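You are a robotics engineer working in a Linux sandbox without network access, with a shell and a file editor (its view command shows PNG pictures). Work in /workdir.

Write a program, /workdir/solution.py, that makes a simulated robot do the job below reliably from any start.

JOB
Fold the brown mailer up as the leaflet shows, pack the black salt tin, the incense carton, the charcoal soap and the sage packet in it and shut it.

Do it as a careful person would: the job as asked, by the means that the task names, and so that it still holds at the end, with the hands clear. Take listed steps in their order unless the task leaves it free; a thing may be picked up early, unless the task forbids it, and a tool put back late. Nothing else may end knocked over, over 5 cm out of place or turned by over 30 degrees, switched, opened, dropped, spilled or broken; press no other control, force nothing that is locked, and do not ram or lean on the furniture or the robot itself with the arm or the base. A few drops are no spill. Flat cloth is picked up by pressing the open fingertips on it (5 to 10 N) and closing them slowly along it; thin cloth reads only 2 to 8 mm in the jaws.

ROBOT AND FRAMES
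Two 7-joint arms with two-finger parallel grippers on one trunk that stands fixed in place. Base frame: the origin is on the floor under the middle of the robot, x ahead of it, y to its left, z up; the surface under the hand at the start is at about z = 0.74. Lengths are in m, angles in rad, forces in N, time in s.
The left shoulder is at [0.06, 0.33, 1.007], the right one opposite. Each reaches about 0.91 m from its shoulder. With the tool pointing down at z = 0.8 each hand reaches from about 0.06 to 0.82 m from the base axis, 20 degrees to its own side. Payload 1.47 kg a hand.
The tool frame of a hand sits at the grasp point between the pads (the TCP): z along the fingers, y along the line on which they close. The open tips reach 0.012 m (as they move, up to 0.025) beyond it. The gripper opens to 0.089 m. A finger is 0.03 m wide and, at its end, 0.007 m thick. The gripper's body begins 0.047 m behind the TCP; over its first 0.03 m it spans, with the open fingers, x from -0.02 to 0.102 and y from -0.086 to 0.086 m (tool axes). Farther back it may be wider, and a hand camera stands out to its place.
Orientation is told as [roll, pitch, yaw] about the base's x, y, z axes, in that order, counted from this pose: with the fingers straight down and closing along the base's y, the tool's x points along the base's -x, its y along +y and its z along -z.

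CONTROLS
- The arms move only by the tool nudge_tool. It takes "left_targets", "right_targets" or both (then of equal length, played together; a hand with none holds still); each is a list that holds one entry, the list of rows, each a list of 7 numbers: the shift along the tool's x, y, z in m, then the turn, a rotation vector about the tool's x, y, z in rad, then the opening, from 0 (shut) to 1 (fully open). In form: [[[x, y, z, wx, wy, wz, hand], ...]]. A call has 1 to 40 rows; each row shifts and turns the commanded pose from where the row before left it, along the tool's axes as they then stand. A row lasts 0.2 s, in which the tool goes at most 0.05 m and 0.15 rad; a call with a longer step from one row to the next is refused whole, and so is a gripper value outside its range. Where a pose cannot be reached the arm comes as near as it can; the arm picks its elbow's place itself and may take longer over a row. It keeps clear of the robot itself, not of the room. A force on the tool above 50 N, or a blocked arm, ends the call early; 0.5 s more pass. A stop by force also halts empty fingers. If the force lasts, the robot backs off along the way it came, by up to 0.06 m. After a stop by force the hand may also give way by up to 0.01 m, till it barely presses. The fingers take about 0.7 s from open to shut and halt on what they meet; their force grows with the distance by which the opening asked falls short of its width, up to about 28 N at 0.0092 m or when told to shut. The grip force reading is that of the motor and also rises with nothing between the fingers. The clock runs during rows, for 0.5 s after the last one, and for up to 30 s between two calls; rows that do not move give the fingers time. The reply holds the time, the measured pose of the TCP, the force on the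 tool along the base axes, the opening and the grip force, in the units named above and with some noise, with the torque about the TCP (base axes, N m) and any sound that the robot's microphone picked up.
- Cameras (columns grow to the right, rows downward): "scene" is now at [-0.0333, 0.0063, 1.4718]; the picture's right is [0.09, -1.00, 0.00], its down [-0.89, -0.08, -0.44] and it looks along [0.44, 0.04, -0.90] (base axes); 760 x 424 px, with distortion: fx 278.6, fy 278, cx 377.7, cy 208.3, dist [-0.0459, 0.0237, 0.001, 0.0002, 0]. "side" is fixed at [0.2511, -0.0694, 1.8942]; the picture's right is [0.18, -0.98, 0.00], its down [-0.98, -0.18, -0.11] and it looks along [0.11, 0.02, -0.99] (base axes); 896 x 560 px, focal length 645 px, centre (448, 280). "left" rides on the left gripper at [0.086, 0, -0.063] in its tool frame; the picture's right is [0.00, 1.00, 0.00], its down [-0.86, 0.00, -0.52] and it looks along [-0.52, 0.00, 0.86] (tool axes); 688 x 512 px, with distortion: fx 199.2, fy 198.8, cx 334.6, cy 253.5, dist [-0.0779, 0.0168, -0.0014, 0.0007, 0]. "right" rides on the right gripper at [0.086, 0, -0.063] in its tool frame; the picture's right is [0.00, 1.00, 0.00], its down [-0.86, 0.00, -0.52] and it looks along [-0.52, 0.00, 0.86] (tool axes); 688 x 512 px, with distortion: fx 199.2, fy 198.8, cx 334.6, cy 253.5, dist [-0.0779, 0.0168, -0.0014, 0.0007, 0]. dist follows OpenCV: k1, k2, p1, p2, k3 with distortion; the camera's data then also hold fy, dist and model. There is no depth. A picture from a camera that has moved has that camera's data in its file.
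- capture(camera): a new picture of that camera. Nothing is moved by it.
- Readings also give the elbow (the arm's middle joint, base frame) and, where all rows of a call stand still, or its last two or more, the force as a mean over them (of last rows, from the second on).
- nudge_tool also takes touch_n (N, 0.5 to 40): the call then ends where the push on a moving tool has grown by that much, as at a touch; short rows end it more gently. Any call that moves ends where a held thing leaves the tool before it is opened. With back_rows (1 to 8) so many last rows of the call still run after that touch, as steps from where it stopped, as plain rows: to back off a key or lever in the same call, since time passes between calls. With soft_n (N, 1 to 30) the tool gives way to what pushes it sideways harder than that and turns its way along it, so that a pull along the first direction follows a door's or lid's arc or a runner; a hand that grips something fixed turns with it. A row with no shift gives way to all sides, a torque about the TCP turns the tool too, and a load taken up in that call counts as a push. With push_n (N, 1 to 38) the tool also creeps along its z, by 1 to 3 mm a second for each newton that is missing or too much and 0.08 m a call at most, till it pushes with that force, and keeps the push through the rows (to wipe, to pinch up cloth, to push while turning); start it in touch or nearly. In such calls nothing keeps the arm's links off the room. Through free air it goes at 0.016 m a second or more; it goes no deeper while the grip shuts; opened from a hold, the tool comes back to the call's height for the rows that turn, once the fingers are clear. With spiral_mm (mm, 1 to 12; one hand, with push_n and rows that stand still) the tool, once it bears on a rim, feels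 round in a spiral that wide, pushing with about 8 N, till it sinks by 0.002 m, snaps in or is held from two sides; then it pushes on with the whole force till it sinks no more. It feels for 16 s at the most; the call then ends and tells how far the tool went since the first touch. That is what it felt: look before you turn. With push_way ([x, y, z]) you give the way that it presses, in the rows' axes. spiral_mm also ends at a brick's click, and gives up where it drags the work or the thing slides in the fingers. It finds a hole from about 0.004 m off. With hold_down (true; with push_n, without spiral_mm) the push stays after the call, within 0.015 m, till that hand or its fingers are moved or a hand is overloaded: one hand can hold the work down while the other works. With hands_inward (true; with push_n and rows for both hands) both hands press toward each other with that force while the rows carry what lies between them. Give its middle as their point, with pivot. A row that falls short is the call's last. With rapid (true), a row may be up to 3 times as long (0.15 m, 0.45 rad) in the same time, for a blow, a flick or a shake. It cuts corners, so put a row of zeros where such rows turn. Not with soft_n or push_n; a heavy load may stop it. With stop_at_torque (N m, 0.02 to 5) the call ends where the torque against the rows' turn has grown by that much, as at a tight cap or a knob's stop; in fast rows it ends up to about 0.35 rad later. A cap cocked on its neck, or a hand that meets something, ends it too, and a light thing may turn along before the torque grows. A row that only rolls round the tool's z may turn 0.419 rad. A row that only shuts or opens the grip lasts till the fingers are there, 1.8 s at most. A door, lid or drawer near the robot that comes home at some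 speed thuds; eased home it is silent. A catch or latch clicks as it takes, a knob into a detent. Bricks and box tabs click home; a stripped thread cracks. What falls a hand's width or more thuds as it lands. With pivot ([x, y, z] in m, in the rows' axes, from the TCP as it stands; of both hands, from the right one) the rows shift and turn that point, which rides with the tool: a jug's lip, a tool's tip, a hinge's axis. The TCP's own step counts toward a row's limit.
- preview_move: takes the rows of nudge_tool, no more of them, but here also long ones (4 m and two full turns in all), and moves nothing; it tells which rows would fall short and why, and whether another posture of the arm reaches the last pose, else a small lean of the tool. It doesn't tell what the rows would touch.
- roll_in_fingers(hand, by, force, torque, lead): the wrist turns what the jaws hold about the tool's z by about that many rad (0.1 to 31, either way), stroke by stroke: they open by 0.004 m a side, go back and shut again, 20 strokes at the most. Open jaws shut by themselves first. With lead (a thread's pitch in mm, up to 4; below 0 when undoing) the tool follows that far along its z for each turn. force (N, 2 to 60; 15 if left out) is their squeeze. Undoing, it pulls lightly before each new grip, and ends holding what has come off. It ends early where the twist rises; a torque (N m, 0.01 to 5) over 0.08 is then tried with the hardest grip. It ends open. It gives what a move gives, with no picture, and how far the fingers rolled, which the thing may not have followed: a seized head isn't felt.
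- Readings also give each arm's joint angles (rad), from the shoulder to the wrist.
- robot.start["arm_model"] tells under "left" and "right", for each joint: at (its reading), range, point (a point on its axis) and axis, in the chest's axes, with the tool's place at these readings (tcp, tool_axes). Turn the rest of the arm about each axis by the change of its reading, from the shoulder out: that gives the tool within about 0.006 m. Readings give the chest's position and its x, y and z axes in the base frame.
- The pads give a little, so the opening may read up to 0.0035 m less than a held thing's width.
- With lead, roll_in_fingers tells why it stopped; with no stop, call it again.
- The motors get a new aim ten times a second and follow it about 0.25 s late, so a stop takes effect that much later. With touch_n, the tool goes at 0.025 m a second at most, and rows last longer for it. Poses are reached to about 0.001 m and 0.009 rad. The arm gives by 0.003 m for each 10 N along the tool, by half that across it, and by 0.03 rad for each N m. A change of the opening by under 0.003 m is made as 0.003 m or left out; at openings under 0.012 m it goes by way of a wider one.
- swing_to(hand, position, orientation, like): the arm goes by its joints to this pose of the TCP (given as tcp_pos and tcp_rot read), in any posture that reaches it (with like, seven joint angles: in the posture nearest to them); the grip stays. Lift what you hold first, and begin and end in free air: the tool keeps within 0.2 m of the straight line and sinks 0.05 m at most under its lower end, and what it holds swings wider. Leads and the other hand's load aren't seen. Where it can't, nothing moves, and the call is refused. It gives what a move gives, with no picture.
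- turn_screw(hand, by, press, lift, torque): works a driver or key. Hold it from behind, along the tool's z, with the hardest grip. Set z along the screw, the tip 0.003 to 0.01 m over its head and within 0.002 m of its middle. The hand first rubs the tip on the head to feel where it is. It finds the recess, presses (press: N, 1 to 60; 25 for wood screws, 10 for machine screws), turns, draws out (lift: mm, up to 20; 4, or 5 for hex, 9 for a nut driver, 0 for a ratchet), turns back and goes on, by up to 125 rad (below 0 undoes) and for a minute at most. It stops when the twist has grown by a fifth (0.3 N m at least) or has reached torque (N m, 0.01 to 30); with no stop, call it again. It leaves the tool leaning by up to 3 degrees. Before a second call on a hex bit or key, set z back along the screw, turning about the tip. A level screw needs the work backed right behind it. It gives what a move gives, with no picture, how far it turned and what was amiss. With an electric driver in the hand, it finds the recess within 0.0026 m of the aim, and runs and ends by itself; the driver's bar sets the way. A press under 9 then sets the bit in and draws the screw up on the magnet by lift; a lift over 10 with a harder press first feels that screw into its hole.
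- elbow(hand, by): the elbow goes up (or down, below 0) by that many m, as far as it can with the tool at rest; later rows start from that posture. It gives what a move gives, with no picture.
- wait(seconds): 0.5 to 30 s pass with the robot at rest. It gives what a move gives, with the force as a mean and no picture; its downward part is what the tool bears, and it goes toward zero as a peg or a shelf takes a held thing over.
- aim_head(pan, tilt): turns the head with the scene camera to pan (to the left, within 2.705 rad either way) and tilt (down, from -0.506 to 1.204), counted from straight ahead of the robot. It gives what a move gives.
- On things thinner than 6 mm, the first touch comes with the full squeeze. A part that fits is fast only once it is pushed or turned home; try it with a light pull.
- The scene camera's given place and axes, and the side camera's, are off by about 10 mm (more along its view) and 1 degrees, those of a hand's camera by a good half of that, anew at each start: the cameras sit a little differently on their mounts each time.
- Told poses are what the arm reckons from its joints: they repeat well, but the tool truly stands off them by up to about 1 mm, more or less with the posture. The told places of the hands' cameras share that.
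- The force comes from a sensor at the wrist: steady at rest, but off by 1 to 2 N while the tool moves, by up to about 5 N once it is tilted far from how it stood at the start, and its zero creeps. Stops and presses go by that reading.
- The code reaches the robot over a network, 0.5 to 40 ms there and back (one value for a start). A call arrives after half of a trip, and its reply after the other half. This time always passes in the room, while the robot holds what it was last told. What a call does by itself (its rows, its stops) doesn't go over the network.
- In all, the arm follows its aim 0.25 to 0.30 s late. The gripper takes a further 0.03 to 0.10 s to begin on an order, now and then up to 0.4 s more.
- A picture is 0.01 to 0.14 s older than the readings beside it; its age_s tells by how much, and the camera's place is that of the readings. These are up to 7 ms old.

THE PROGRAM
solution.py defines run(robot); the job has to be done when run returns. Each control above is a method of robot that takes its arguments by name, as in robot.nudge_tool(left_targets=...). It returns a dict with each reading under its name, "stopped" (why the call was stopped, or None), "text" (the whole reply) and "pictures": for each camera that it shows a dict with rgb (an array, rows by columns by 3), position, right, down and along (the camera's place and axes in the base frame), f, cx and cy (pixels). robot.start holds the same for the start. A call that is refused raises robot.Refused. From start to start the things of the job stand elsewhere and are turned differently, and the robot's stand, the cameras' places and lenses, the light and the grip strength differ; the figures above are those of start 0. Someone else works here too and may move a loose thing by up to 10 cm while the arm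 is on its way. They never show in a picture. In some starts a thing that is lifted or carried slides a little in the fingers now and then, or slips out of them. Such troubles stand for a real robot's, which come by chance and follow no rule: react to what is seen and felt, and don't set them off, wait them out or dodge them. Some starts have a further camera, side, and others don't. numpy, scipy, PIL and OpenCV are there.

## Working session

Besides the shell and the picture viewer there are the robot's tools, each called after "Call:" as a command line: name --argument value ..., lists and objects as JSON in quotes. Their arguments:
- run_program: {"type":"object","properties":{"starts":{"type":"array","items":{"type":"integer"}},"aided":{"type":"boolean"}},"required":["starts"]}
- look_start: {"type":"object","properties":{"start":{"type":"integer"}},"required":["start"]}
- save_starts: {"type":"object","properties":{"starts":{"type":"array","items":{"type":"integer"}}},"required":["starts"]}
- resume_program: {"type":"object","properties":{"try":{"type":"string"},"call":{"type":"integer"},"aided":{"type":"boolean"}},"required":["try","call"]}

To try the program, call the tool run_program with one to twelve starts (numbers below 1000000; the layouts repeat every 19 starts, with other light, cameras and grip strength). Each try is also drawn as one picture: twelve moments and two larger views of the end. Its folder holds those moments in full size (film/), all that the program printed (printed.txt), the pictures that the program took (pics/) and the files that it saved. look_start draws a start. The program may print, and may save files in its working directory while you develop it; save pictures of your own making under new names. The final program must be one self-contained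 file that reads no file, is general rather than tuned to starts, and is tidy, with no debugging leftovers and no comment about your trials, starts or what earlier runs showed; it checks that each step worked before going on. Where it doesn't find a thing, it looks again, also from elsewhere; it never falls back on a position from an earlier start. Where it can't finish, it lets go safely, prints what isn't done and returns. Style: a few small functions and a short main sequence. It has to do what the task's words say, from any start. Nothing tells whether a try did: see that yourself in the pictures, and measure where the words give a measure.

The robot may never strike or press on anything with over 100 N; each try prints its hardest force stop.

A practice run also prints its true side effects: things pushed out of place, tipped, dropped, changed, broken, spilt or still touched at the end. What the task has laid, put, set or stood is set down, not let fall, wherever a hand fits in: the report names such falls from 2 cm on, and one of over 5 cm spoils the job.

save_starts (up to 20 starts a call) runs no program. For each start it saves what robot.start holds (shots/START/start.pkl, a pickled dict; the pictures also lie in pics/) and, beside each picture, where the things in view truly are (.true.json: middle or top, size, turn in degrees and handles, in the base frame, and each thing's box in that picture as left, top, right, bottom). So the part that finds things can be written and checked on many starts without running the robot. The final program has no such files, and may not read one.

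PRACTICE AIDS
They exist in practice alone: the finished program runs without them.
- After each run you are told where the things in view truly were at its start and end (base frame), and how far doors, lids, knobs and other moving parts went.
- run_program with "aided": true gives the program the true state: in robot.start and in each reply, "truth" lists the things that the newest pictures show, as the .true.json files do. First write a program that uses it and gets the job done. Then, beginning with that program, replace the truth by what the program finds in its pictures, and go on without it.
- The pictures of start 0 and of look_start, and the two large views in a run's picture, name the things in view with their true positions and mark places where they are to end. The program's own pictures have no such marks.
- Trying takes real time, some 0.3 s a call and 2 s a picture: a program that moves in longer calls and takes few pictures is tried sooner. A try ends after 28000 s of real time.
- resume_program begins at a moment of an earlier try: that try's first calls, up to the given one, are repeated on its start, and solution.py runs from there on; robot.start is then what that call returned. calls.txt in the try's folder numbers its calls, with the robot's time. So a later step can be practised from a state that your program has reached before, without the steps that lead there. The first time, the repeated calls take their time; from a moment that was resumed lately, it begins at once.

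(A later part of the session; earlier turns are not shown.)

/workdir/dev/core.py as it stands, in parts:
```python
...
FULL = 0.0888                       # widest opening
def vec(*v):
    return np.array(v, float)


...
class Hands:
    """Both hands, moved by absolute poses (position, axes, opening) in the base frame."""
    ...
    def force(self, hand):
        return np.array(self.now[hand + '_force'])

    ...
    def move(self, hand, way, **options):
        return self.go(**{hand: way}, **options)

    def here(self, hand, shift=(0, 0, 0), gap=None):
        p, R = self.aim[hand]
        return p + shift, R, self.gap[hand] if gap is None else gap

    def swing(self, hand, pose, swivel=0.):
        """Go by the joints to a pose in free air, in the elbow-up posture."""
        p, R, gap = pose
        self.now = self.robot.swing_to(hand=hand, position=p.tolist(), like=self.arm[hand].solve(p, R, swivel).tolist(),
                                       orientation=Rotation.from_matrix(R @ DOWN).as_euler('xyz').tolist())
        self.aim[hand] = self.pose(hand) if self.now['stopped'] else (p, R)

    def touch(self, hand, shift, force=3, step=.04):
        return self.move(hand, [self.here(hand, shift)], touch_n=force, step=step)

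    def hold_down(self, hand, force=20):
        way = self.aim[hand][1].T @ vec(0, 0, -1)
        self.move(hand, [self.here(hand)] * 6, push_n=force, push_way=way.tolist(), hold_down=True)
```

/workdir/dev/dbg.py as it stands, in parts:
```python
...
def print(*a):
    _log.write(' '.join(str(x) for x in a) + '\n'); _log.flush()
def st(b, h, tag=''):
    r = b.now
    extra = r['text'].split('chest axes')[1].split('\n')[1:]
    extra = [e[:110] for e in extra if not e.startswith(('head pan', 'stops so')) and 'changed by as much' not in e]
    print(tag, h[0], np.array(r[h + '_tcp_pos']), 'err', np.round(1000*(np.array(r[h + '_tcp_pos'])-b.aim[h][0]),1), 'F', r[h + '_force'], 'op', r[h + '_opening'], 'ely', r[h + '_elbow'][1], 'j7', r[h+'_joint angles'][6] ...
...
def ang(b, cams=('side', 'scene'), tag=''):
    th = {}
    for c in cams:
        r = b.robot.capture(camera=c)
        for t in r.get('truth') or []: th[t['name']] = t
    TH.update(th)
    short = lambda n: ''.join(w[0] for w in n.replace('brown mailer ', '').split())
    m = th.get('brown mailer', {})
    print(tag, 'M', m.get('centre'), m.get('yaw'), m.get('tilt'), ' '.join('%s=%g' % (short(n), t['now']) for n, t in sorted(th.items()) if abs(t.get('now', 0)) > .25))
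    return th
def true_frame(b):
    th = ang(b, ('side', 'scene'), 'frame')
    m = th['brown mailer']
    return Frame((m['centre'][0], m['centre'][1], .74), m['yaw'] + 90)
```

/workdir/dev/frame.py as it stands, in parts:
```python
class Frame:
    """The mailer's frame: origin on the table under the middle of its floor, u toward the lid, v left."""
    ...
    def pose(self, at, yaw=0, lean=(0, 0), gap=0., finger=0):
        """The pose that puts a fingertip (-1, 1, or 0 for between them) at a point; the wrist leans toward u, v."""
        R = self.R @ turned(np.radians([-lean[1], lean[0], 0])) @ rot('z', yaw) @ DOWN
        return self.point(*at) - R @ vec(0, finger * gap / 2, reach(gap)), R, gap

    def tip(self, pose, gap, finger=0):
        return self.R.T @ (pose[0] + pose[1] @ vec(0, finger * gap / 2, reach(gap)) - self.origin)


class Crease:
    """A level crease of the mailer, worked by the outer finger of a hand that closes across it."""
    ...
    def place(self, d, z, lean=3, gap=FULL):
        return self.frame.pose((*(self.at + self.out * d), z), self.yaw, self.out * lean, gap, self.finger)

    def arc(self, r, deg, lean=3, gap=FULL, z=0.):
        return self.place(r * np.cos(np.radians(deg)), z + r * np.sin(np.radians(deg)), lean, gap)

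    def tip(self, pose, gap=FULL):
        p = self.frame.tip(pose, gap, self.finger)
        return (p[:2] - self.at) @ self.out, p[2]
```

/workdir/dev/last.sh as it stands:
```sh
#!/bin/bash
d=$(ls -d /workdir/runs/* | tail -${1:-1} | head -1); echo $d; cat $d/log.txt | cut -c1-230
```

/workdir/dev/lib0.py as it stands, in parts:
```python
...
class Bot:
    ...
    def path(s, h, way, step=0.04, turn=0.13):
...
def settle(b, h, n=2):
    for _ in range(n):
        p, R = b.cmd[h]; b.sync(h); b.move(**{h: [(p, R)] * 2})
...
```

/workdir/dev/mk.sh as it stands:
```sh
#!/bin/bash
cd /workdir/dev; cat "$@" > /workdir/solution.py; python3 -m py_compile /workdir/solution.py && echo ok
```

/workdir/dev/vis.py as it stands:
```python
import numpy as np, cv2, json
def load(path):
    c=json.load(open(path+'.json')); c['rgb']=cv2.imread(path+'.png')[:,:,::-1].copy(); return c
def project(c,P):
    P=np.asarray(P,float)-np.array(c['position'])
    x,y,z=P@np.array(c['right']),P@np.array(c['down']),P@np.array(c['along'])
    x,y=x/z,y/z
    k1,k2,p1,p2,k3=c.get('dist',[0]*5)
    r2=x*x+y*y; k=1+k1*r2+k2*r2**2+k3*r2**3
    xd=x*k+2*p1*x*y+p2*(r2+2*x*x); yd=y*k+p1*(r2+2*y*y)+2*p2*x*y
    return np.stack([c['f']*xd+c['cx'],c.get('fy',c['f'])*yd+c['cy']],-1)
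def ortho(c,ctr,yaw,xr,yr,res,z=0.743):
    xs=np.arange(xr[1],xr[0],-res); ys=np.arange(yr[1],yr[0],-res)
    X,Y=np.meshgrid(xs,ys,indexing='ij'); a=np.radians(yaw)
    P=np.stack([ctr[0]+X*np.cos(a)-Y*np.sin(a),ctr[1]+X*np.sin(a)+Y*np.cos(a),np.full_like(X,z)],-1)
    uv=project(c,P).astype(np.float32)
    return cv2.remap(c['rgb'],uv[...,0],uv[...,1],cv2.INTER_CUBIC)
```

```bash
cd /workdir
python3 - <<'EOF'
import re
s=open('/workdir/dev/core.py').read()
s=s.replace('''    def hold_down(self, hand, force=20):
        way = self.aim[hand][1].T @ vec(0, 0, -1)
        self.move(hand, [self.here(hand)] * 6, push_n=force, push_way=way.tolist(), hold_down=True)
''','''    def settle(self, hand, pose):
        """Go to a pose in free air and take up any difference between the robot's aim and ours."""
        self.move(hand, [pose])
        self.aim[hand] = self.pose(hand)
        self.move(hand, [pose])

    def hold_down(self, hand, force=20):
        """Press on what lies just under the fingertips, without pushing it aside, and keep pressing."""
        self.touch(hand, (0, 0, -.03))
        down = dict(push_way=(self.aim[hand][1].T @ vec(0, 0, -1)).tolist(), hold_down=True)
        for share in (.5, 1, 1):
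            ease = self.force(hand) * vec(1, 1, 0) * (2 if share == 1 and self.force(hand)[2] < .7 * force else 1) * .0005
            self.move(hand, [self.here(hand, ease)] * 5, push_n=force * share, **down)
''')
open('/workdir/dev/core.py','w').write(s)
EOF
cat > dev/e8.py <<'EOF'
def pry(b, hand, c, length, top, push, n=10, follow=0.):
    b.settle(hand, c.place(length + .008, .008))
    b.touch(hand, (0, 0, -.02)); z = c.tip(b.pose(hand))[1]
    out = c.frame.R @ np.r_[c.out, 0]
    r, dz = length - .0005 * push, 0
    b.move(hand, [c.place(length + .008, z + .0005), c.place(r, z)], step=.004)
    for t in [0, 0, *np.linspace(0, top, n + 1)[1:]]:
        a = np.radians(t)
        along, up = out * np.cos(a) + vec(0, 0, np.sin(a)), -out * np.sin(a) + vec(0, 0, np.cos(a))
        if t: b.move(hand, [c.arc(r, t, 3 - follow * t, z=z + dz)] * 3, step=.004)
        F = b.force(hand); d, h = c.tip(b.pose(hand))
        ang(b, (hand,), 't %.1f N %.1f T %.1f r %.1f h %.1f' % (t, F @ along, -F @ up, 1000 * np.hypot(d, h - z), 1000 * (h - z)))
        r -= np.clip(push - F @ along, -2, 2) * .0005
        if not t:
            dz += z - h if h > z + .0002 else .0002 * (F[2] - 1) * (F[2] > 1)
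            b.move(hand, [c.arc(r, 0, z=z + dz)] * 3, step=.004)
        elif F @ along < .25 * push: break
    b.move(hand, [c.arc(r, a, z=z + dz) for a in np.linspace(t, t / 3, 4)] + [c.arc(length + .01, t / 3, z=z)], step=.01); ang(b, (hand,), 'free')

def run(robot):
    b = Hands(robot); M = Frame((.389, -.002, .74), 0)
    b.swing('left', M.pose((0, .2, .2), -90, (0, 10), FULL))
    b.swing('right', M.pose((-.05, -.15, .2), 90, (0, 0), FULL))
    b.move('left', [M.pose((0, .04, .04), -90, (0, 0), .05), M.pose((0, .04, .012), -90, (0, 0), .05)])
    b.hold_down('left', 25); st(b, 'left'); ang(b, ('left',), 'held')
    front = Crease(M, (-.0563, -.07), (-1, 0), 90)
    b.move('right', [front.place(.07, .04)])
    pry(b, 'right', front, .0632, 12, 2.5, 6)
    pry(b, 'right', front, .0632, 40, 7, 16); st(b, 'left')
    b.move('right', [b.here('right', (0, 0, .06)), M.pose((.2, -.07, .08), 90, (0, 0), FULL)])
    b.settle('left', M.pose((0, .04, .04), -90, (0, 0), .05))
    b.move('left', [M.pose((.18, .055, .04), -90, (0, 0), .05), M.pose((.18, .055, .012), -90, (0, 0), .05)])
    b.hold_down('left', 25); st(b, 'left'); ang(b, ('left',), 'held')
    tuck = Crease(M, (.229, -.05), (1, 0), 90)
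    b.move('right', [tuck.place(.064, .04)])
    pry(b, 'right', tuck, .056, 40, 7, 16, .5); st(b, 'left')
EOF
dev/mk.sh core.py dbg.py frame.py e8.py
```

```text
ok
```

Call:
run_program --starts '[0]' --aided true

```text
start 0: the program ran to its end; ended at 98 s after 109 calls; force stops 0; side effects: order box lid is still touched; picture: runs/018_start0/film.png
truly, at the start (base frame, m): brown mailer middle [0.389, -0.002, 0.741], turned -90.0 degrees; black salt tin middle [0.355, 0.302, 0.749], turned -117.0 degrees; brown mailer inside top [0.393, -0.002, 0.743], turned -90.0 degrees; incense carton middle [0.323, 0.426, 0.749], turned -26.0 degrees; charcoal soap middle [0.357, -0.302, 0.749], turned -95.0 degrees; sage packet middle [0.313, -0.397, 0.749], turned 138.0 degrees; leaflet middle [0.595, -0.393, 0.873], turned -77.0 degrees; brown mailer right lid wing middle [0.563, -0.107, 0.741], turned to 0.0 degrees (shut 90.0, open 0.0); brown mailer right back ear middle [0.475, -0.117, 0.741], turned to 0.0 degrees (shut 90.0, open 0.0); brown mailer right inner wall middle [0.389, -0.196, 0.741], turned to 0.0 degrees (shut 90.0, open 0.0); brown mailer right wall top middle [0.389, -0.162, 0.741], turned to 0.0 degrees (shut 90.0, open 0.0); brown mailer left inner wall middle [0.389, 0.192, 0.741], turned to 0.0 degrees (shut 90.0, open 0.0); brown mailer left wall top middle [0.389, 0.158, 0.741], turned to 0.0 degrees (shut 90.0, open 0.0); brown mailer left outer wall middle [0.389, 0.123, 0.741], turned to -0.0 degrees (shut 90.0, open 0.0); brown mailer right outer wall middle [0.389, -0.127, 0.741], turned to -0.0 degrees (shut 90.0, open 0.0); brown mailer left back ear middle [0.475, 0.113, 0.741], turned to 0.0 degrees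 (shut 90.0, open 0.0)
truly, at the end (base frame, m): brown mailer middle [0.39, 0.003, 0.742], turned -90.0 degrees; black salt tin middle [0.355, 0.302, 0.749], turned -117.0 degrees; brown mailer inside top [0.394, 0.003, 0.743], turned -90.0 degrees; incense carton middle [0.323, 0.426, 0.749], turned -26.0 degrees; charcoal soap middle [0.298, -0.336, 0.749], turned -53.0 degrees; sage packet middle [0.312, -0.399, 0.749], turned 141.0 degrees; brown mailer lid middle [0.564, 0.003, 0.741], turned to 0.0 degrees (shut 90.0, open 0.0); brown mailer tuck flap middle [0.647, 0.002, 0.744], turned to 5.8 degrees (shut 90.0, open 0.0); brown mailer left lid wing middle [0.565, 0.108, 0.742], turned to 0.2 degrees (shut 90.0, open 0.0); brown mailer right lid wing middle [0.564, -0.103, 0.741], turned to 0.0 degrees (shut 90.0, open 0.0); brown mailer back wall middle [0.478, 0.003, 0.741], turned to -0.0 degrees (shut 90.0, open 0.0); brown mailer left back ear middle [0.477, 0.118, 0.742], turned to 0.1 degrees (shut 90.0, open 0.0); brown mailer right back ear middle [0.476, -0.112, 0.742], turned to 0.0 degrees (shut 90.0, open 0.0); brown mailer left outer wall middle [0.39, 0.128, 0.742], turned to 0.0 degrees (shut 90.0, open 0.0); brown mailer left wall top middle [0.39, 0.163, 0.742], turned to -0.0 degrees (shut 90.0, open 0.0); brown mailer left inner wall middle [0.39, 0.197, 0.742], turned to -0.0 degrees (shut 90.0, open 0.0)
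truly, parts that move: brown mailer right lid wing turns from 90 (shut) to 0 (open) degrees: 0 at the start, 0 to 0 on the way, 0 at the end; brown mailer right back ear turns from 90 (shut) to 0 (open) degrees: 0 at the start, 0 to 0 on the way, 0 at the end; brown mailer right inner wall turns from 90 (shut) to 0 (open) degrees: 0 at the start, 0 to 0 on the way, -0 at the end; brown mailer right wall top turns from 90 (shut) to 0 (open) degrees: 0 at the start, 0 to 0 on the way, -0 at the end; brown mailer left inner wall turns from 90 (shut) to 0 (open) degrees: 0 at the start, 0 to 0 on the way, -0 at the end; brown mailer left wall top turns from 90 (shut) to 0 (open) degrees: 0 at the start, 0 to 0 on the way, -0 at the end; brown mailer left outer wall turns from 90 (shut) to 0 (open) degrees: -0 at the start, -0 to 0.1 on the way, 0 at the end; brown mailer right outer wall turns from 90 (shut) to 0 (open) degrees: -0 at the start, -0 to -0 on the way, -0 at the end
```

```bash
cd /workdir; dev/last.sh
```

```text
/workdir/runs/018_start0
 l [0.3879 0.0383 0.7644] err [0. 0. 0.] F [-2.0, 0.6, 24.5] op 0.0528 ely 0.2608 j7 2.412
held M [0.386, 0.002, 0.741] -91.0 0 
t 0.0 N 7.7 T -2.9 r 66.5 h 0.2 M [0.387, 0.002, 0.741] -91.0 0 
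t 0.0 N 6.5 T -0.7 r 66.1 h 0.2 M [0.387, 0.002, 0.741] -91.0 0 
t 2.0 N 2.7 T 0.8 r 66.2 h 1.0 M [0.387, 0.002, 0.741] -91.0 0 fw=1
t 4.0 N 2.7 T 1.2 r 66.3 h 3.4 M [0.387, 0.002, 0.741] -91.0 0 fw=3.3
t 6.0 N 2.6 T 1.9 r 66.2 h 5.4 M [0.387, 0.002, 0.741] -91.0 0 fw=4.8
t 8.0 N -0.2 T 0.4 r 64.9 h 9.2 M [0.387, 0.002, 0.741] -91.0 0 fw=0.3
free M [0.387, 0.002, 0.741] -91.0 0 fw=0.3
t 0.0 N 8.8 T -4.1 r 63.9 h 0.1 M [0.388, 0.002, 0.741] -91.0 0 
t 0.0 N 7.2 T -1.3 r 63.9 h 0.1 M [0.388, 0.002, 0.741] -91.0 0 
t 2.5 N 6.1 T 1.2 r 63.6 h 1.6 M [0.388, 0.002, 0.741] -90.0 0 fw=1.6
t 5.0 N 6.0 T 1.5 r 63.3 h 3.6 M [0.389, 0.002, 0.741] -90.0 0 fw=3.6
t 7.5 N 6.0 T 2.1 r 62.6 h 6.3 M [0.389, 0.002, 0.741] -90.0 0 fw=5.8
t 10.0 N 7.0 T 2.5 r 62.7 h 7.9 M [0.389, 0.002, 0.741] -90.0 0 fw=7.4
t 12.5 N 6.2 T 3.4 r 62.6 h 10.9 M [0.389, 0.002, 0.741] -90.0 0 fw=10.1
t 15.0 N 6.3 T 3.6 r 62.3 h 13.2 M [0.389, 0.002, 0.741] -90.0 0 fw=12.3
t 17.5 N 6.0 T 4.5 r 61.7 h 15.2 M [0.389, 0.002, 0.741] -90.0 0 fw=14
t 20.0 N 5.9 T 4.7 r 61.4 h 17.8 M [0.39, 0.002, 0.741] -90.0 0 fw=15.8
t 22.5 N 6.2 T 4.5 r 61.1 h 19.5 M [0.39, 0.002, 0.741] -90.0 0 fw=17.7
t 25.0 N -0.0 T -0.1 r 56.7 h 24.4 M [0.39, 0.002, 0.741] -90.0 0 fw=2.4
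free M [0.39, 0.002, 0.741] -90.0 0 fw=2.4
 l [0.3899 0.0385 0.764 ] err [ 2.   0.2 -0.4] F [0.0, 0.7, 24.7] op 0.0528 ely 0.2601 j7 2.433
 l [0.5682 0.0522 0.7642] err [0. 0. 0.] F [-3.1, 0.6, 26.0] op 0.0532 ely 0.2469 j7 2.162
held M [0.391, 0.002, 0.742] -90.0 0 
t 0.0 N 8.3 T 0.0 r 58.5 h 2.8 M [0.39, 0.002, 0.742] -90.0 0 tf=2.7
t 0.0 N 7.4 T -0.6 r 58.5 h 0.1 M [0.39, 0.002, 0.742] -90.0 0 
t 2.5 N 7.5 T 0.8 r 58.2 h 1.9 M [0.39, 0.002, 0.742] -90.0 0 tf=1.6
t 5.0 N 7.0 T 1.4 r 58.2 h 4.0 M [0.39, 0.002, 0.742] -90.0 0 tf=3.9
t 7.5 N 6.3 T 1.9 r 58.0 h 6.3 M [0.39, 0.002, 0.742] -90.0 0 tf=5.8
t 10.0 N 7.5 T 2.4 r 58.0 h 8.1 M [0.39, 0.002, 0.742] -90.0 0 tf=7.8
t 12.5 N 6.9 T 2.9 r 57.9 h 10.5 M [0.39, 0.003, 0.742] -90.0 0 tf=10.3
t 15.0 N 6.8 T 3.8 r 57.6 h 12.2 M [0.39, 0.003, 0.742] -90.0 0 tf=12.1
t 17.5 N 7.2 T 4.2 r 57.5 h 15.0 M [0.39, 0.003, 0.742] -90.0 0 tf=15.1
t 20.0 N 6.4 T 4.3 r 57.5 h 16.8 M [0.39, 0.003, 0.742] -90.0 0 tf=16.6
t 22.5 N 6.1 T 3.7 r 57.3 h 19.4 M [0.39, 0.003, 0.742] -90.0 0 tf=19.5
t 25.0 N 6.9 T 4.6 r 57.3 h 21.6 M [0.39, 0.003, 0.742] -90.0 0 tf=21.8
t 27.5 N 6.0 T 4.7 r 57.3 h 23.8 M [0.39, 0.003, 0.742] -90.0 0 tf=24
t 30.0 N 2.7 T 3.4 r 51.6 h 22.5 M [0.39, 0.003, 0.742] -90.0 0 tf=6.2
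t 32.5 N 4.3 T 4.8 r 51.4 h 23.6 M [0.39, 0.003, 0.742] -90.0 0 tf=6.2
t 35.0 N 6.3 T 6.6 r 50.8 h 24.6 M [0.39, 0.003, 0.742] -90.0 0 tf=6.2
t 37.5 N 7.5 T 8.4 r 51.3 h 26.1 M [0.39, 0.003, 0.742] -90.0 0 tf=6.2
t 40.0 N 8.2 T 11.4 r 51.5 h 27.7 M [0.39, 0.003, 0.742] -90.0 0 tf=6.2
free M [0.39, 0.003, 0.742] -90.0 0 tf=5.8
 l [0.5671 0.0514 0.7638] err [-1.1 -0.8 -0.4] F [-3.4, -0.1, 23.5] op 0.0532 ely 0.247 j7 2.152
```

```bash
cd /workdir
cat > dev/e9.py <<'EOF'
def pry(b, hand, c, length, top, push=9.):
    b.settle(hand, c.place(length + .01, .008))
    b.touch(hand, (0, 0, -.02)); z = c.tip(b.pose(hand))[1]
    out = c.frame.R @ np.r_[c.out, 0]
    r, dz = length + .002, 0
    b.move(hand, [c.place(length + .01, z + .0005)])
    for _ in range(8):
        b.move(hand, [c.place(r, z + dz)] * 3, step=.004)
        F = b.force(hand); d, h = c.tip(b.pose(hand))
        print('load', F, d, h - z)
        if abs(push - F @ out) < 1 and h < z + .0004: break
        r -= np.clip(push - F @ out, -4, 4) * .0007
        dz += z - h if h > z + .0002 else .0003 * max(0, F[2] - 1)
    for t in np.linspace(0, top, 7)[1:]:
        a = np.radians(t)
        along, up = out * np.cos(a) + vec(0, 0, np.sin(a)), -out * np.sin(a) + vec(0, 0, np.cos(a))
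        b.move(hand, [c.arc(r, t, z=z + dz)] * 3, step=.004)
        F = b.force(hand); d, h = c.tip(b.pose(hand))
        ang(b, (hand,), 't %.1f N %.1f T %.1f r %.1f h %.1f' % (t, F @ along, -F @ up, 1000 * np.hypot(d, h - z), 1000 * (h - z)))
        if F @ along < .25 * push: break
        r -= np.clip(push - F @ along, -2, 2) * .0007
    b.move(hand, [c.arc(r + .002, t * .6, z=z + dz), c.arc(length + .012, t / 3, z=z)], step=.005); ang(b, (hand,), 'free')

def hold(b, hand, M, u, v, force=28):
    P = lambda z: M.pose((u, v, z), -90, (0, 10), .05)
    b.move(hand, [b.here(hand, (0, 0, .03))]); b.settle(hand, P(.04)); b.move(hand, [P(.012)])
    b.hold_down(hand, force); st(b, hand)

def run(robot):
    b = Hands(robot); M = Frame((.389, -.002, .74), 0)
    b.swing('left', M.pose((0, .2, .2), -90, (0, 10), FULL)); ang(b, ('left',), 'swung')
    b.swing('right', M.pose((-.05, -.15, .2), 90, (0, 0), FULL)); ang(b, ('left',), 'swung'); robot.wait(seconds=2)
    M = true_frame(b)
    hold(b, 'left', M, 0, .04); M = true_frame(b)
    front = Crease(M, (-.0563, -.07), (-1, 0), 90)
    b.move('right', [front.place(.073, .04)])
    pry(b, 'right', front, .0632, 32); st(b, 'left')
    b.move('right', [b.here('right', (0, 0, .06)), M.pose((.2, -.09, .08), 90, (0, 0), FULL)])
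    hold(b, 'left', M, .18, .055); M = true_frame(b)
    tuck = Crease(M, (.229, -.055), (1, 0), 90)
    b.move('right', [tuck.place(.066, .04)])
    pry(b, 'right', tuck, .056, 32); st(b, 'left')
    hold(b, 'left', M, 0, .19); M = true_frame(b)
    back = Crease(M, (.0563, .03), (1, 0), 90)
    r = .229
    b.move('right', [back.place(r + .01, .04, 8)]); b.settle('right', back.place(r + .01, .0015, 8)); st(b, 'right')
    # the edge's way: the tip stays 10 mm under it
    R = lambda t: np.interp(t, (0, 10, 30, 50, 80, 180), (r - .005, r - .007, r - .011, r - .016, r - .028, r - .03))
    L = lambda t: np.interp(t, (0, 20, 70, 110, 180), (8, 15, 15, 0, 0))
    A = lambda t: back.arc(R(t), t, L(t), z=.0015)
    b.move('right', [A(0)], step=.005); st(b, 'right'); ang(b, ('right', 'scene'), 'start')
    last = 0
    for t in (10, 20, 30, 45, 70, 90, 120, 140, 150, 160):
        b.move('right', [A(a) for a in range(last, t + 1, 5)], step=.02); st(b, 'right'); ang(b, ('right', 'scene', 'side'), t); last = t
        if t >= 120:
            last = t - 80
            b.move('right', [A(a) for a in range(t, last - 1, -5)], step=.02); ang(b, ('right', 'scene', 'side'), 'free')
EOF
dev/mk.sh core.py dbg.py frame.py e9.py
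```

```text
ok
```

Call:
run_program --starts '[0]' --aided true

```text
start 0: the program ran to its end; ended at 141 s after 148 calls; force stops 0; side effects: order box left inner is still touched; picture: runs/019_start0/film.png
truly, at the start (base frame, m): brown mailer middle [0.389, -0.002, 0.741], turned -90.0 degrees; black salt tin middle [0.355, 0.302, 0.749], turned -117.0 degrees; brown mailer inside top [0.393, -0.002, 0.743], turned -90.0 degrees; incense carton middle [0.323, 0.426, 0.749], turned -26.0 degrees; charcoal soap middle [0.357, -0.302, 0.749], turned -95.0 degrees; sage packet middle [0.313, -0.397, 0.749], turned 138.0 degrees; leaflet middle [0.595, -0.393, 0.873], turned -77.0 degrees; brown mailer right lid wing middle [0.563, -0.107, 0.741], turned to 0.0 degrees (shut 90.0, open 0.0); brown mailer right back ear middle [0.475, -0.117, 0.741], turned to 0.0 degrees (shut 90.0, open 0.0); brown mailer right inner wall middle [0.389, -0.196, 0.741], turned to 0.0 degrees (shut 90.0, open 0.0); brown mailer right wall top middle [0.389, -0.162, 0.741], turned to 0.0 degrees (shut 90.0, open 0.0); brown mailer left inner wall middle [0.389, 0.192, 0.741], turned to 0.0 degrees (shut 90.0, open 0.0); brown mailer left wall top middle [0.389, 0.158, 0.741], turned to 0.0 degrees (shut 90.0, open 0.0); brown mailer left outer wall middle [0.389, 0.123, 0.741], turned to -0.0 degrees (shut 90.0, open 0.0); brown mailer right outer wall middle [0.389, -0.127, 0.741], turned to -0.0 degrees (shut 90.0, open 0.0); brown mailer left back ear middle [0.475, 0.113, 0.741], turned to 0.0 degrees (shut 90.0, open 0.0)
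truly, at the end (base frame, m): brown mailer middle [0.39, 0.001, 0.742], turned -90.0 degrees; black salt tin middle [0.355, 0.302, 0.749], turned -117.0 degrees; brown mailer inside top [0.394, 0.001, 0.743], turned -90.0 degrees; incense carton middle [0.323, 0.426, 0.749], turned -26.0 degrees; charcoal soap middle [0.357, -0.302, 0.749], turned -95.0 degrees; sage packet middle [0.313, -0.397, 0.749], turned 138.0 degrees; brown mailer left inner wall middle [0.389, 0.196, 0.741], turned to 0.2 degrees (shut 90.0, open 0.0); brown mailer left wall top middle [0.389, 0.161, 0.741], turned to -0.2 degrees (shut 90.0, open 0.0); brown mailer tuck flap middle [0.463, 0.002, 0.94], turned to 11.0 degrees (shut 90.0, open 0.0); brown mailer left outer wall middle [0.389, 0.126, 0.742], turned to 0.0 degrees (shut 90.0, open 0.0); brown mailer left back ear middle [0.454, 0.117, 0.771], turned to -1.3 degrees (shut 90.0, open 0.0); brown mailer lid middle [0.465, 0.002, 0.858], turned to 11.6 degrees (shut 90.0, open 0.0); brown mailer left front ear middle [0.303, 0.116, 0.742], turned to 1.4 degrees (shut 90.0, open 0.0); brown mailer left lid wing middle [0.464, 0.107, 0.858], turned to 0.2 degrees (shut 90.0, open 0.0); brown mailer right lid wing middle [0.466, -0.103, 0.858], turned to 0.0 degrees (shut 90.0, open 0.0); brown mailer back wall middle [0.455, 0.002, 0.772], turned to 75.9 degrees (shut 90.0, open 0.0)
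truly, parts that move: brown mailer right lid wing turns from 90 (shut) to 0 (open) degrees: 0 at the start, 0 to 0 on the way, 0 at the end; brown mailer right back ear turns from 90 (shut) to 0 (open) degrees: 0 at the start, 0 to 0 on the way, 0 at the end; brown mailer right inner wall turns from 90 (shut) to 0 (open) degrees: 0 at the start, 0 to 0 on the way, 0 at the end; brown mailer right wall top turns from 90 (shut) to 0 (open) degrees: 0 at the start, 0 to 0 on the way, 0 at the end; brown mailer left inner wall turns from 90 (shut) to 0 (open) degrees: 0 at the start, 0 to 0.2 on the way, 0.2 at the end; brown mailer left wall top turns from 90 (shut) to 0 (open) degrees: 0 at the start, -0.2 to 0 on the way, -0.2 at the end; brown mailer left outer wall turns from 90 (shut) to 0 (open) degrees: -0 at the start, -0 to 1.1 on the way, 0 at the end; brown mailer right outer wall turns from 90 (shut) to 0 (open) degrees: -0 at the start, -0 to -0 on the way, 0 at the end
```

```bash
cd /workdir; dev/last.sh
```

```text
/workdir/runs/019_start0
swung M [0.389, -0.002, 0.741] -90.0 0 
swung M [0.389, -0.002, 0.741] -90.0 0 
frame M [0.389, -0.002, 0.741] -90.0 0 
 l [0.3882 0.0417 0.7661] err [0. 0. 0.] F [-3.5, 0.8, 28.6] op 0.0536 ely 0.267 j7 2.053
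frame M [0.389, -0.002, 0.741] -90.0 0 
load [-0.7  0.3  2.1] 0.0649514471424071 0.00019410598450619876
load [-2.5 -0.3  0.2] 0.06285215130147827 -0.0002059231655769933
load [-6.5 -0.6  1.7] 0.06212491213554906 -0.00018747862025658701
load [-6.9 -0.7  1.4] 0.060353617268766604 0.00010002853823698477
load [-7.4 -0.7  0.5] 0.0591249759261744 0.0001125500929375356
load [-9.3 -2.5  4.3] 0.059010064751901695 7.513516678969712e-05
t 5.3 N 6.4 T 1.7 r 57.8 h 3.8 M [0.392, -0.001, 0.741] -89.0 0 fw=3.4
t 10.7 N 5.9 T 2.8 r 56.9 h 8.1 M [0.393, -0.001, 0.741] -88.0 0 fw=7.2
t 16.0 N 6.1 T 4.0 r 55.3 h 12.7 M [0.394, -0.001, 0.741] -88.0 0 fw=11
t 21.3 N -0.1 T 0.1 r 50.6 h 19.4 M [0.394, -0.001, 0.741] -88.0 0 
free M [0.394, -0.001, 0.741] -88.0 0 
 l [0.3907 0.0421 0.7658] err [ 2.5  0.4 -0.3] F [-1.4, 0.4, 27.3] op 0.0536 ely 0.2671 j7 2.061
 l [0.5676 0.0564 0.7661] err [0. 0. 0.] F [-3.4, 1.0, 28.7] op 0.0536 ely 0.255 j7 1.883
frame M [0.395, -0.001, 0.742] -88.0 0 
load [ 0.  -0.1  0.4] 0.05772419314619373 -4.370339677484125e-05
load [ 2.8  0.6 -0.2] 0.05673615318116085 0.0009437177970934574
load [ 6.3  0.9 -0.1] 0.05577612568333892 0.000918732114080667
load [8.4 0.8 0.1] 0.05478726049567692 0.0009501419115663934
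load [7.3 0.2 1. ] 0.05489390764054222 -0.00014985808843370751
load [10.   0.4 -0.2] 0.05420489637201251 3.781876711195231e-05
load [ 7.  -1.   0.9] 0.054289932194906104 -0.00010599865115012985
load [10.3 -0.1 -0.3] 0.05400060965549061 0.00013784669210448186
t 5.3 N 8.3 T 1.3 r 53.8 h 3.8 M [0.393, 0.001, 0.742] -89.0 0 tf=3.8
t 10.7 N 9.7 T 2.9 r 53.5 h 8.3 M [0.393, 0.001, 0.742] -89.0 0 tf=8.6
t 16.0 N 9.0 T 3.9 r 53.7 h 12.5 M [0.393, 0.001, 0.742] -89.0 0 tf=12.5
t 21.3 N 8.2 T 4.6 r 53.2 h 16.8 M [0.393, 0.002, 0.742] -89.0 0 tf=17.4
t 26.7 N 9.1 T 4.9 r 53.2 h 21.5 M [0.393, 0.002, 0.742] -89.0 0 tf=22.4
t 32.0 N 7.7 T 4.6 r 53.5 h 26.3 M [0.393, 0.002, 0.742] -89.0 0 tf=27.9
free M [0.393, 0.002, 0.742] -89.0 0 tf=10.7
 l [0.567  0.0556 0.7659] err [-0.6 -0.8 -0.2] F [-4.6, 0.6, 29.1] op 0.0536 ely 0.2551 j7 1.871
 l [0.387  0.1934 0.7662] err [0. 0. 0.] F [-3.2, 1.0, 27.6] op 0.0532 ely 0.3069 j7 1.559
frame M [0.392, 0.002, 0.742] -89.0 0 tf=10.7
 r [0.6453 0.0368 0.7599] err [0.8 0.4 0.2] F [0.7, 0.0, -0.2] op 0.0888 ely -0.18 j7 2.086
 r [0.6321 0.0349 0.7605] err [ 2.6 -1.2  0.8] F [4.6, 0.2, -0.3] op 0.0888 ely -0.1839 j7 2.086
start M [0.391, 0.002, 0.742] -89.0 0 l=0.5 tf=10.7
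 r [0.6267 0.0352 0.8014] err [ 1.4 -0.9  0.6] F [2.9, -0.5, -0.3] op 0.0888 ely -0.184 j7 2.093
10 M [0.391, 0.002, 0.742] -89.0 0 bw=5.3 l=5.8 tf=13.1
 r [0.6137 0.036  0.8408] err [-1.   0.1  0.9] F [2.6, -0.3, -0.3] op 0.0888 ely -0.1771 j7 2.035
20 M [0.39, 0.001, 0.743] -90.0 1 bw=9.8 lbe=1 lfe=1.4 low=1 l=11 tf=18.3
 r [0.5969 0.0354 0.8737] err [ 0.1 -0.2  0. ] F [1.7, -0.2, -0.6] op 0.0888 ely -0.179 j7 2.054
30 M [0.39, 0.001, 0.742] -90.0 0 bw=16.9 lbe=1 lfe=1.4 low=0.4 l=14.4 tf=17.3
 r [0.5603 0.0344 0.917 ] err [ 0.8 -0.5  0.8] F [2.3, -0.3, 0.6] op 0.0888 ely -0.1859 j7 2.065
45 M [0.39, 0.001, 0.742] -90.0 0 bw=30.5 lbe=1 lfe=1.4 l=15.8 tf=17.8
 r [0.4786 0.0329 0.9573] err [ 0.5 -0.6 -0. ] F [1.3, 0.5, 0.3] op 0.0888 ely -0.2122 j7 2.128
70 M [0.39, 0.001, 0.742] -90.0 0 bw=56.2 lbe=1 lfe=1.4 l=15.6 tf=15.7
 r [0.406  0.0322 0.9601] err [ 0.7 -0.  -0. ] F [1.0, 0.1, 0.4] op 0.0888 ely -0.2528 j7 2.276
90 M [0.39, 0.001, 0.742] -90.0 0 bw=77.8 lbe=1 lfe=1.4 l=14.2 tf=14.3
 r [0.3037 0.0304 0.9272] err [ 0.4 -0.1  0.2] F [0.9, 0.1, -0.3] op 0.0888 ely -0.3041 j7 2.536
120 M [0.39, 0.001, 0.742] -90.0 0 lbe=1 lfe=1.4 l=12.2 tf=13.1
free M [0.39, 0.001, 0.742] -90.0 0 bw=48.7 lbe=1 lfe=1.4 l=3.7 tf=10.9
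 r [0.2505 0.0295 0.8824] err [ 0.2 -0.   0.4] F [0.7, 0.0, 0.1] op 0.0888 ely -0.3069 j7 2.627
140 M [0.39, 0.001, 0.742] -90.0 0 lbe=0.3 lfe=1.4 l=9.9 tf=10.9
free M [0.39, 0.001, 0.742] -90.0 0 bw=61.9 lbe=0.3 lfe=1.4 l=3.9 tf=10.9
 r [0.2313 0.0294 0.8535] err [0.8 0.2 0.1] F [1.3, 0.0, 0.4] op 0.0888 ely -0.2989 j7 2.677
150 M [0.39, 0.001, 0.742] -90.0 0 lbe=-1.6 lfe=1.4 l=17.4 tf=11.3
free M [0.39, 0.001, 0.742] -90.0 0 bw=69.7 lbe=-1.3 lfe=1.4 l=4.7 tf=11
 r [0.2162 0.0292 0.8219] err [0.2 0.3 0.1] F [0.9, -0.1, 0.6] op 0.0888 ely -0.2829 j7 2.712
160 M [0.39, 0.001, 0.742] -90.0 0 lbe=-3.9 lfe=1.4 l=29.4 tf=11.6
free M [0.39, 0.001, 0.742] -90.0 0 bw=75.9 lbe=-1.3 lfe=1.4 l=11.6 tf=11
```

```bash
cd /workdir; tail -4 runs/019_start0/calls.txt | cut -c1-200; python3 - <<'EOF'
s=open('/workdir/dev/dbg.py').read()
s=s.replace('''    m = th.get('brown mailer', {})
''','''    m = th.get('brown mailer', {})
    for w, e in (('back', 'back'), ('front', 'front')):
        for s in ('left', 'right'):
            t = th.get('brown mailer %s %s ear' % (s, e))
            if t and 'brown mailer %s wall' % w not in th and abs(t['axis'][2]) > .01:
                a = np.array(t['axis']) * np.sign(t['axis'][2])
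                th['brown mailer %s wall' % w] = {'now': round(np.degrees(np.arctan2(a[2], a[0] * (1 if w == 'back' else -1))), 1)}
''')
open('/workdir/dev/dbg.py','w').write(s)
EOF
cat > dev/e10.py <<'EOF'
def run(robot):
    b = Hands(robot); M = true_frame(b)
    back = Crease(M, (.0563, .03), (1, 0), 90)
    r = .229
    L = lambda t: np.interp(t, (0, 20, 70, 110, 180), (8, 15, 15, 0, 0))
    A = lambda t: back.arc(r - .03, t, L(t), z=.0015)
    for t, w in ((150, .5), (150, .5), (150, 10), (150, .5), (160, .5), (160, 10)):
        b.move('right', [A(a) for a in range(75, t + 1, 5)], step=.02); ang(b, ('right', 'scene', 'side', 'left'), t)
        b.now = robot.wait(seconds=w); st(b, 'right'); ang(b, ('right', 'scene', 'side', 'left'), 'held')
        b.move('right', [A(a) for a in range(t, 74, -5)], step=.02); ang(b, ('right', 'scene', 'side'), 'free')
    robot.wait(seconds=20); ang(b, ('right', 'scene', 'side'), 'free')
    # push the lid backwards
    b.move('right', [M.pose((.05, 0, .27), 90, (0, 0), FULL), M.pose((0, 0, .27), 90, (0, 0), 0), M.pose((0, 0, .16), 90, (-25, 0), 0)])
    b.move('right', [M.pose((.06, 0, .16), 90, (-25, 0), 0)]); st(b, 'right'); ang(b, ('right', 'scene', 'side'), 'back')
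    b.move('right', [M.pose((-.05, -.1, .2), 90, (0, 0), 0)])
    # look at the right gripper from the left hand
    b.move('left', [b.here('left', (0, 0, .05))])
    b.move('left', [M.pose((-.05, .2, .15), -90, (0, 55), FULL)]); st(b, 'left')
    for g in (0, .04, FULL):
        b.move('right', [M.pose((-.05, -.1, .12), 90, (0, 0), g)] * 4); st(b, 'right'); ang(b, ('left',))
    b.move('right', [M.pose((-.1, -.1, .12), 170, (0, 0), 0)] * 4); st(b, 'right'); ang(b, ('left',))
EOF
dev/mk.sh core.py dbg.py frame.py e10.py
```

```text
145 141.4 s nudge_tool
146 141.4 s capture
147 141.4 s capture
148 141.4 s capture
ok
```

Call:
resume_program --try "019_start0" --call 145 --aided true

```text
start 0: the program ran to its end; ended at 253 s after 106 calls; force stops 0; side effects: none; picture: runs/020_start0/film.png
truly, at the start (base frame, m): brown mailer middle [0.389, -0.002, 0.741], turned -90.0 degrees; black salt tin middle [0.355, 0.302, 0.749], turned -117.0 degrees; brown mailer inside top [0.393, -0.002, 0.743], turned -90.0 degrees; incense carton middle [0.323, 0.426, 0.749], turned -26.0 degrees; charcoal soap middle [0.357, -0.302, 0.749], turned -95.0 degrees; sage packet middle [0.313, -0.397, 0.749], turned 138.0 degrees; leaflet middle [0.595, -0.393, 0.873], turned -77.0 degrees; brown mailer right lid wing middle [0.563, -0.107, 0.741], turned to 0.0 degrees (shut 90.0, open 0.0); brown mailer right back ear middle [0.475, -0.117, 0.741], turned to 0.0 degrees (shut 90.0, open 0.0); brown mailer right inner wall middle [0.389, -0.196, 0.741], turned to 0.0 degrees (shut 90.0, open 0.0); brown mailer right wall top middle [0.389, -0.162, 0.741], turned to 0.0 degrees (shut 90.0, open 0.0); brown mailer left inner wall middle [0.389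, 0.192, 0.741], turned to 0.0 degrees (shut 90.0, open 0.0); brown mailer left wall top middle [0.389, 0.158, 0.741], turned to 0.0 degrees (shut 90.0, open 0.0); brown mailer left outer wall middle [0.389, 0.123, 0.741], turned to -0.0 degrees (shut 90.0, open 0.0); brown mailer right outer wall middle [0.389, -0.127, 0.741], turned to -0.0 degrees (shut 90.0, open 0.0); brown mailer left back ear middle [0.475, 0.113, 0.741], turned to 0.0 degrees (shut 90.0, open 0.0)
truly, at the end (base frame, m): brown mailer middle [0.39, 0.001, 0.742], turned -89.0 degrees; black salt tin middle [0.355, 0.302, 0.749], turned -117.0 degrees; brown mailer inside top [0.394, 0.001, 0.743], turned -89.0 degrees; incense carton middle [0.323, 0.426, 0.749], turned -26.0 degrees; charcoal soap middle [0.357, -0.302, 0.749], turned -95.0 degrees; sage packet middle [0.313, -0.397, 0.749], turned 138.0 degrees; brown mailer right front ear middle [0.305, -0.114, 0.742], turned to 0.0 degrees (shut 90.0, open 0.0); brown mailer left inner wall middle [0.389, 0.196, 0.742], turned to 0.2 degrees (shut 90.0, open 0.0); brown mailer left wall top middle [0.389, 0.161, 0.742], turned to -0.2 degrees (shut 90.0, open 0.0); brown mailer left lid wing middle [0.466, 0.107, 0.857], turned to 0.2 degrees (shut 90.0, open 0.0); brown mailer front wall middle [0.303, 0.001, 0.742], turned to 0.1 degrees (shut 90.0, open 0.0); brown mailer left outer wall middle [0.389, 0.126, 0.742], turned to 0.0 degrees (shut 90.0, open 0.0); brown mailer left front ear middle [0.303, 0.116, 0.742], turned to 1.3 degrees (shut 90.0, open 0.0); brown mailer right outer wall middle [0.392, -0.124, 0.742], turned to 0.0 degrees (shut 90.0, open 0.0); brown mailer right lid wing middle [0.468, -0.103, 0.857], turned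 to 0.0 degrees (shut 90.0, open 0.0); brown mailer right wall top middle [0.392, -0.158, 0.742], turned to 0.0 degrees (shut 90.0, open 0.0)
truly, parts that move: brown mailer right lid wing turns from 90 (shut) to 0 (open) degrees: 0 at the start, 0 to 0 on the way, 0 at the end; brown mailer right back ear turns from 90 (shut) to 0 (open) degrees: 0 at the start, -1.2 to 0 on the way, -1.2 at the end; brown mailer right inner wall turns from 90 (shut) to 0 (open) degrees: 0 at the start, 0 to 0 on the way, 0 at the end; brown mailer right wall top turns from 90 (shut) to 0 (open) degrees: 0 at the start, 0 to 0 on the way, 0 at the end; brown mailer left inner wall turns from 90 (shut) to 0 (open) degrees: 0 at the start, 0 to 0.2 on the way, 0.2 at the end; brown mailer left wall top turns from 90 (shut) to 0 (open) degrees: 0 at the start, -0.2 to 0 on the way, -0.2 at the end; brown mailer left outer wall turns from 90 (shut) to 0 (open) degrees: -0 at the start, -0 to 1.1 on the way, 0 at the end; brown mailer right outer wall turns from 90 (shut) to 0 (open) degrees: -0 at the start, -0 to -0 on the way, 0 at the end
```

```bash
cd /workdir; dev/last.sh; ls $(ls -d runs/* | tail -1)/pics | tail -8
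```

```text
/workdir/runs/020_start0
frame M [0.39, 0.001, 0.742] -90.0 0 bw=75.9 lbe=-1.3 lfe=1.4 l=11.6 tf=11
150 M [0.39, 0.001, 0.742] -90.0 0 bw=135.4 lbe=-1.3 lfe=1.4 l=19.2 tf=11
 r [0.2296 0.032  0.8547] err [0.  1.  1.6] F [0.3, 0.1, -0.1] op 0.0888 ely -0.2969 j7 2.702
held M [0.39, 0.001, 0.742] -90.0 0 bw=135 lbe=-1.3 lfe=1.4 l=19.2 tf=11
free M [0.39, 0.001, 0.742] -90.0 0 bw=77 lbe=-1.3 lfe=1.4 l=11.6 tf=11
150 M [0.39, 0.001, 0.742] -90.0 0 bw=135.4 lbe=-1.3 lfe=1.4 l=19.1 tf=11
 r [0.2289 0.0324 0.8549] err [-0.7  1.4  1.8] F [-0.1, 0.6, 0.4] op 0.0888 ely -0.2971 j7 2.7
held M [0.39, 0.001, 0.742] -90.0 0 bw=135.4 lbe=-1.3 lfe=1.4 l=19.1 tf=11
free M [0.39, 0.001, 0.742] -90.0 0 bw=77.6 lbe=-1.3 lfe=1.4 l=11.6 tf=11
150 M [0.39, 0.001, 0.742] -90.0 0 bw=135.4 lbe=-1.4 lfe=1.4 l=19.3 tf=11
 r [0.2287 0.0324 0.8542] err [-0.9  1.4  1.1] F [0.0, 0.3, 0.1] op 0.0888 ely -0.297 j7 2.697
held M [0.39, 0.001, 0.742] -90.0 0 bw=135.4 lbe=-1.4 lfe=1.3 l=19.3 tf=11
free M [0.39, 0.001, 0.742] -90.0 0 bw=78.3 lbe=-1.4 lfe=1.3 l=11.6 tf=11
150 M [0.39, 0.001, 0.742] -90.0 0 bw=135.4 lbe=-1.4 lfe=1.3 l=19 tf=11
 r [0.2293 0.0318 0.8547] err [-0.3  0.8  1.6] F [0.2, 0.3, 0.2] op 0.0888 ely -0.2971 j7 2.697
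held M [0.39, 0.001, 0.742] -90.0 0 bw=135.4 lbe=-1.4 lfe=1.3 l=19 tf=11
free M [0.39, 0.001, 0.742] -90.0 0 bw=78.3 lbe=-1.4 lfe=1.3 l=11.6 tf=11
160 M [0.39, 0.001, 0.742] -90.0 0 bw=137.4 lbe=-3.1 lfe=1.3 l=29.7 tf=11.7
 r [0.214  0.032  0.8239] err [-0.9  1.   2.2] F [0.0, -0.3, 0.6] op 0.0888 ely -0.282 j7 2.735
held M [0.39, 0.001, 0.742] -90.0 0 bw=137.4 lbe=-3.9 lfe=1.3 l=29.4 tf=11.7
free M [0.39, 0.001, 0.742] -90.0 0 bw=80.1 lbe=-1.2 lfe=1.3 l=13.3 tf=11
160 M [0.39, 0.001, 0.742] -90.0 0 bw=137 lbe=-2.6 lfe=1.3 l=30.2 tf=11.4
 r [0.2142 0.0323 0.8237] err [-0.7  1.3  2. ] F [0.2, 0.4, 0.4] op 0.0888 ely -0.2821 j7 2.73
held M [0.39, 0.001, 0.742] -90.0 0 bw=137 lbe=-3.6 lfe=1.3 l=30.1 tf=11.4
free M [0.39, 0.001, 0.742] -90.0 0 bw=81.2 lbe=-1.2 lfe=1.3 l=15.2 tf=11
free M [0.39, 0.001, 0.742] -90.0 0 bw=81.2 lbe=-1.2 lfe=1.3 l=15.2 tf=11
 r [0.4395 0.0016 0.9231] err [-0.2  0.6  1. ] F [0.0, -0.3, -0.7] op 0.0 ely -0.293 j7 2.782
back M [0.39, 0.001, 0.742] -90.0 0 bw=73.4 lbe=-1.2 lfe=1.3 l=14.5 tf=10.9
 l [0.3368 0.2121 0.8857] err [ -3.2   1.2 -11.2] F [0.7, -0.6, -0.1] op 0.0888 ely 0.3541 j7 0.744
 r [ 0.3389 -0.0984  0.8853] err [-1.1  0.6  0.9] F [0.0, 0.1, -0.5] op 0.0 ely -0.357 j7 2.33
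 M [0.39, 0.001, 0.742] -89.0 0 bw=73.7 l=14.5 rbe=-1.2 tf=10.9
 r [ 0.3387 -0.0974  0.8852] err [-1.3  1.6  1.2] F [-0.1, 0.1, -0.2] op 0.04 ely -0.357 j7 2.33
 M [0.39, 0.001, 0.742] -89.0 0 bw=73.7 l=14.5 rbe=-1.2 tf=10.9
 r [ 0.3388 -0.0984  0.8729] err [-1.2  0.6  0.8] F [-0.3, 0.2, -0.1] op 0.0884 ely -0.351 j7 2.323
 M [0.39, 0.001, 0.742] -89.0 0 bw=73.7 l=14.5 rbe=-1.2
 r [ 0.2894 -0.0979  0.8857] err [-0.6  1.1  1.3] F [0.1, -0.1, -0.3] op 0.0 ely -0.405 j7 1.127
 M [0.39, 0.001, 0.742] -89.0 0 lfe=1.3
272_left.json
272_left.png
274_left.json
274_left.png
276_left.json
276_left.png
279_left.json
279_left.png
```

```bash
cd /workdir
cat > tmp/prof.py <<'EOF'
import sys; sys.path.insert(0,'/workdir/dev')
from vis import *
out=[]
for n,(cx,cy,cz) in zip((272,274,276,279),((.3389,-.0984,.8853),(.3387,-.0974,.8852),(.3388,-.0984,.8729),(.2894,-.0979,.8857))):
    c=load('/workdir/runs/020_start0/pics/%d_left'%n)
    xs=np.arange(.11,-.11,-.0007); zs=np.arange(.24,-.04,-.0007)
    Z,X=np.meshgrid(zs,xs,indexing='ij')
    P=np.stack([cx+X,np.full_like(X,cy),cz+Z],-1)
    uv=project(c,P).astype(np.float32)
    im=cv2.remap(c['rgb'],uv[...,0],uv[...,1],cv2.INTER_CUBIC)[:,:,::-1].copy()
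    im=(255*(im/255.)**.6).astype(np.uint8)
    for k in np.arange(-.1,.101,.02):
        x=int((.11-k)/.0007); im[::4,x]=(0,255,0)
    for k in np.arange(-.02,.24,.02):
        y=int((.24-k)/.0007); im[y,::4]=(0,255,0); cv2.putText(im,'%d'%round(k*1000),(0,y),0,.35,(0,0,255))
    out.append(im)
cv2.imwrite('/workdir/tmp/a.png',np.hstack(out))
EOF
python3 tmp/prof.py
```

```text
(no output)
```

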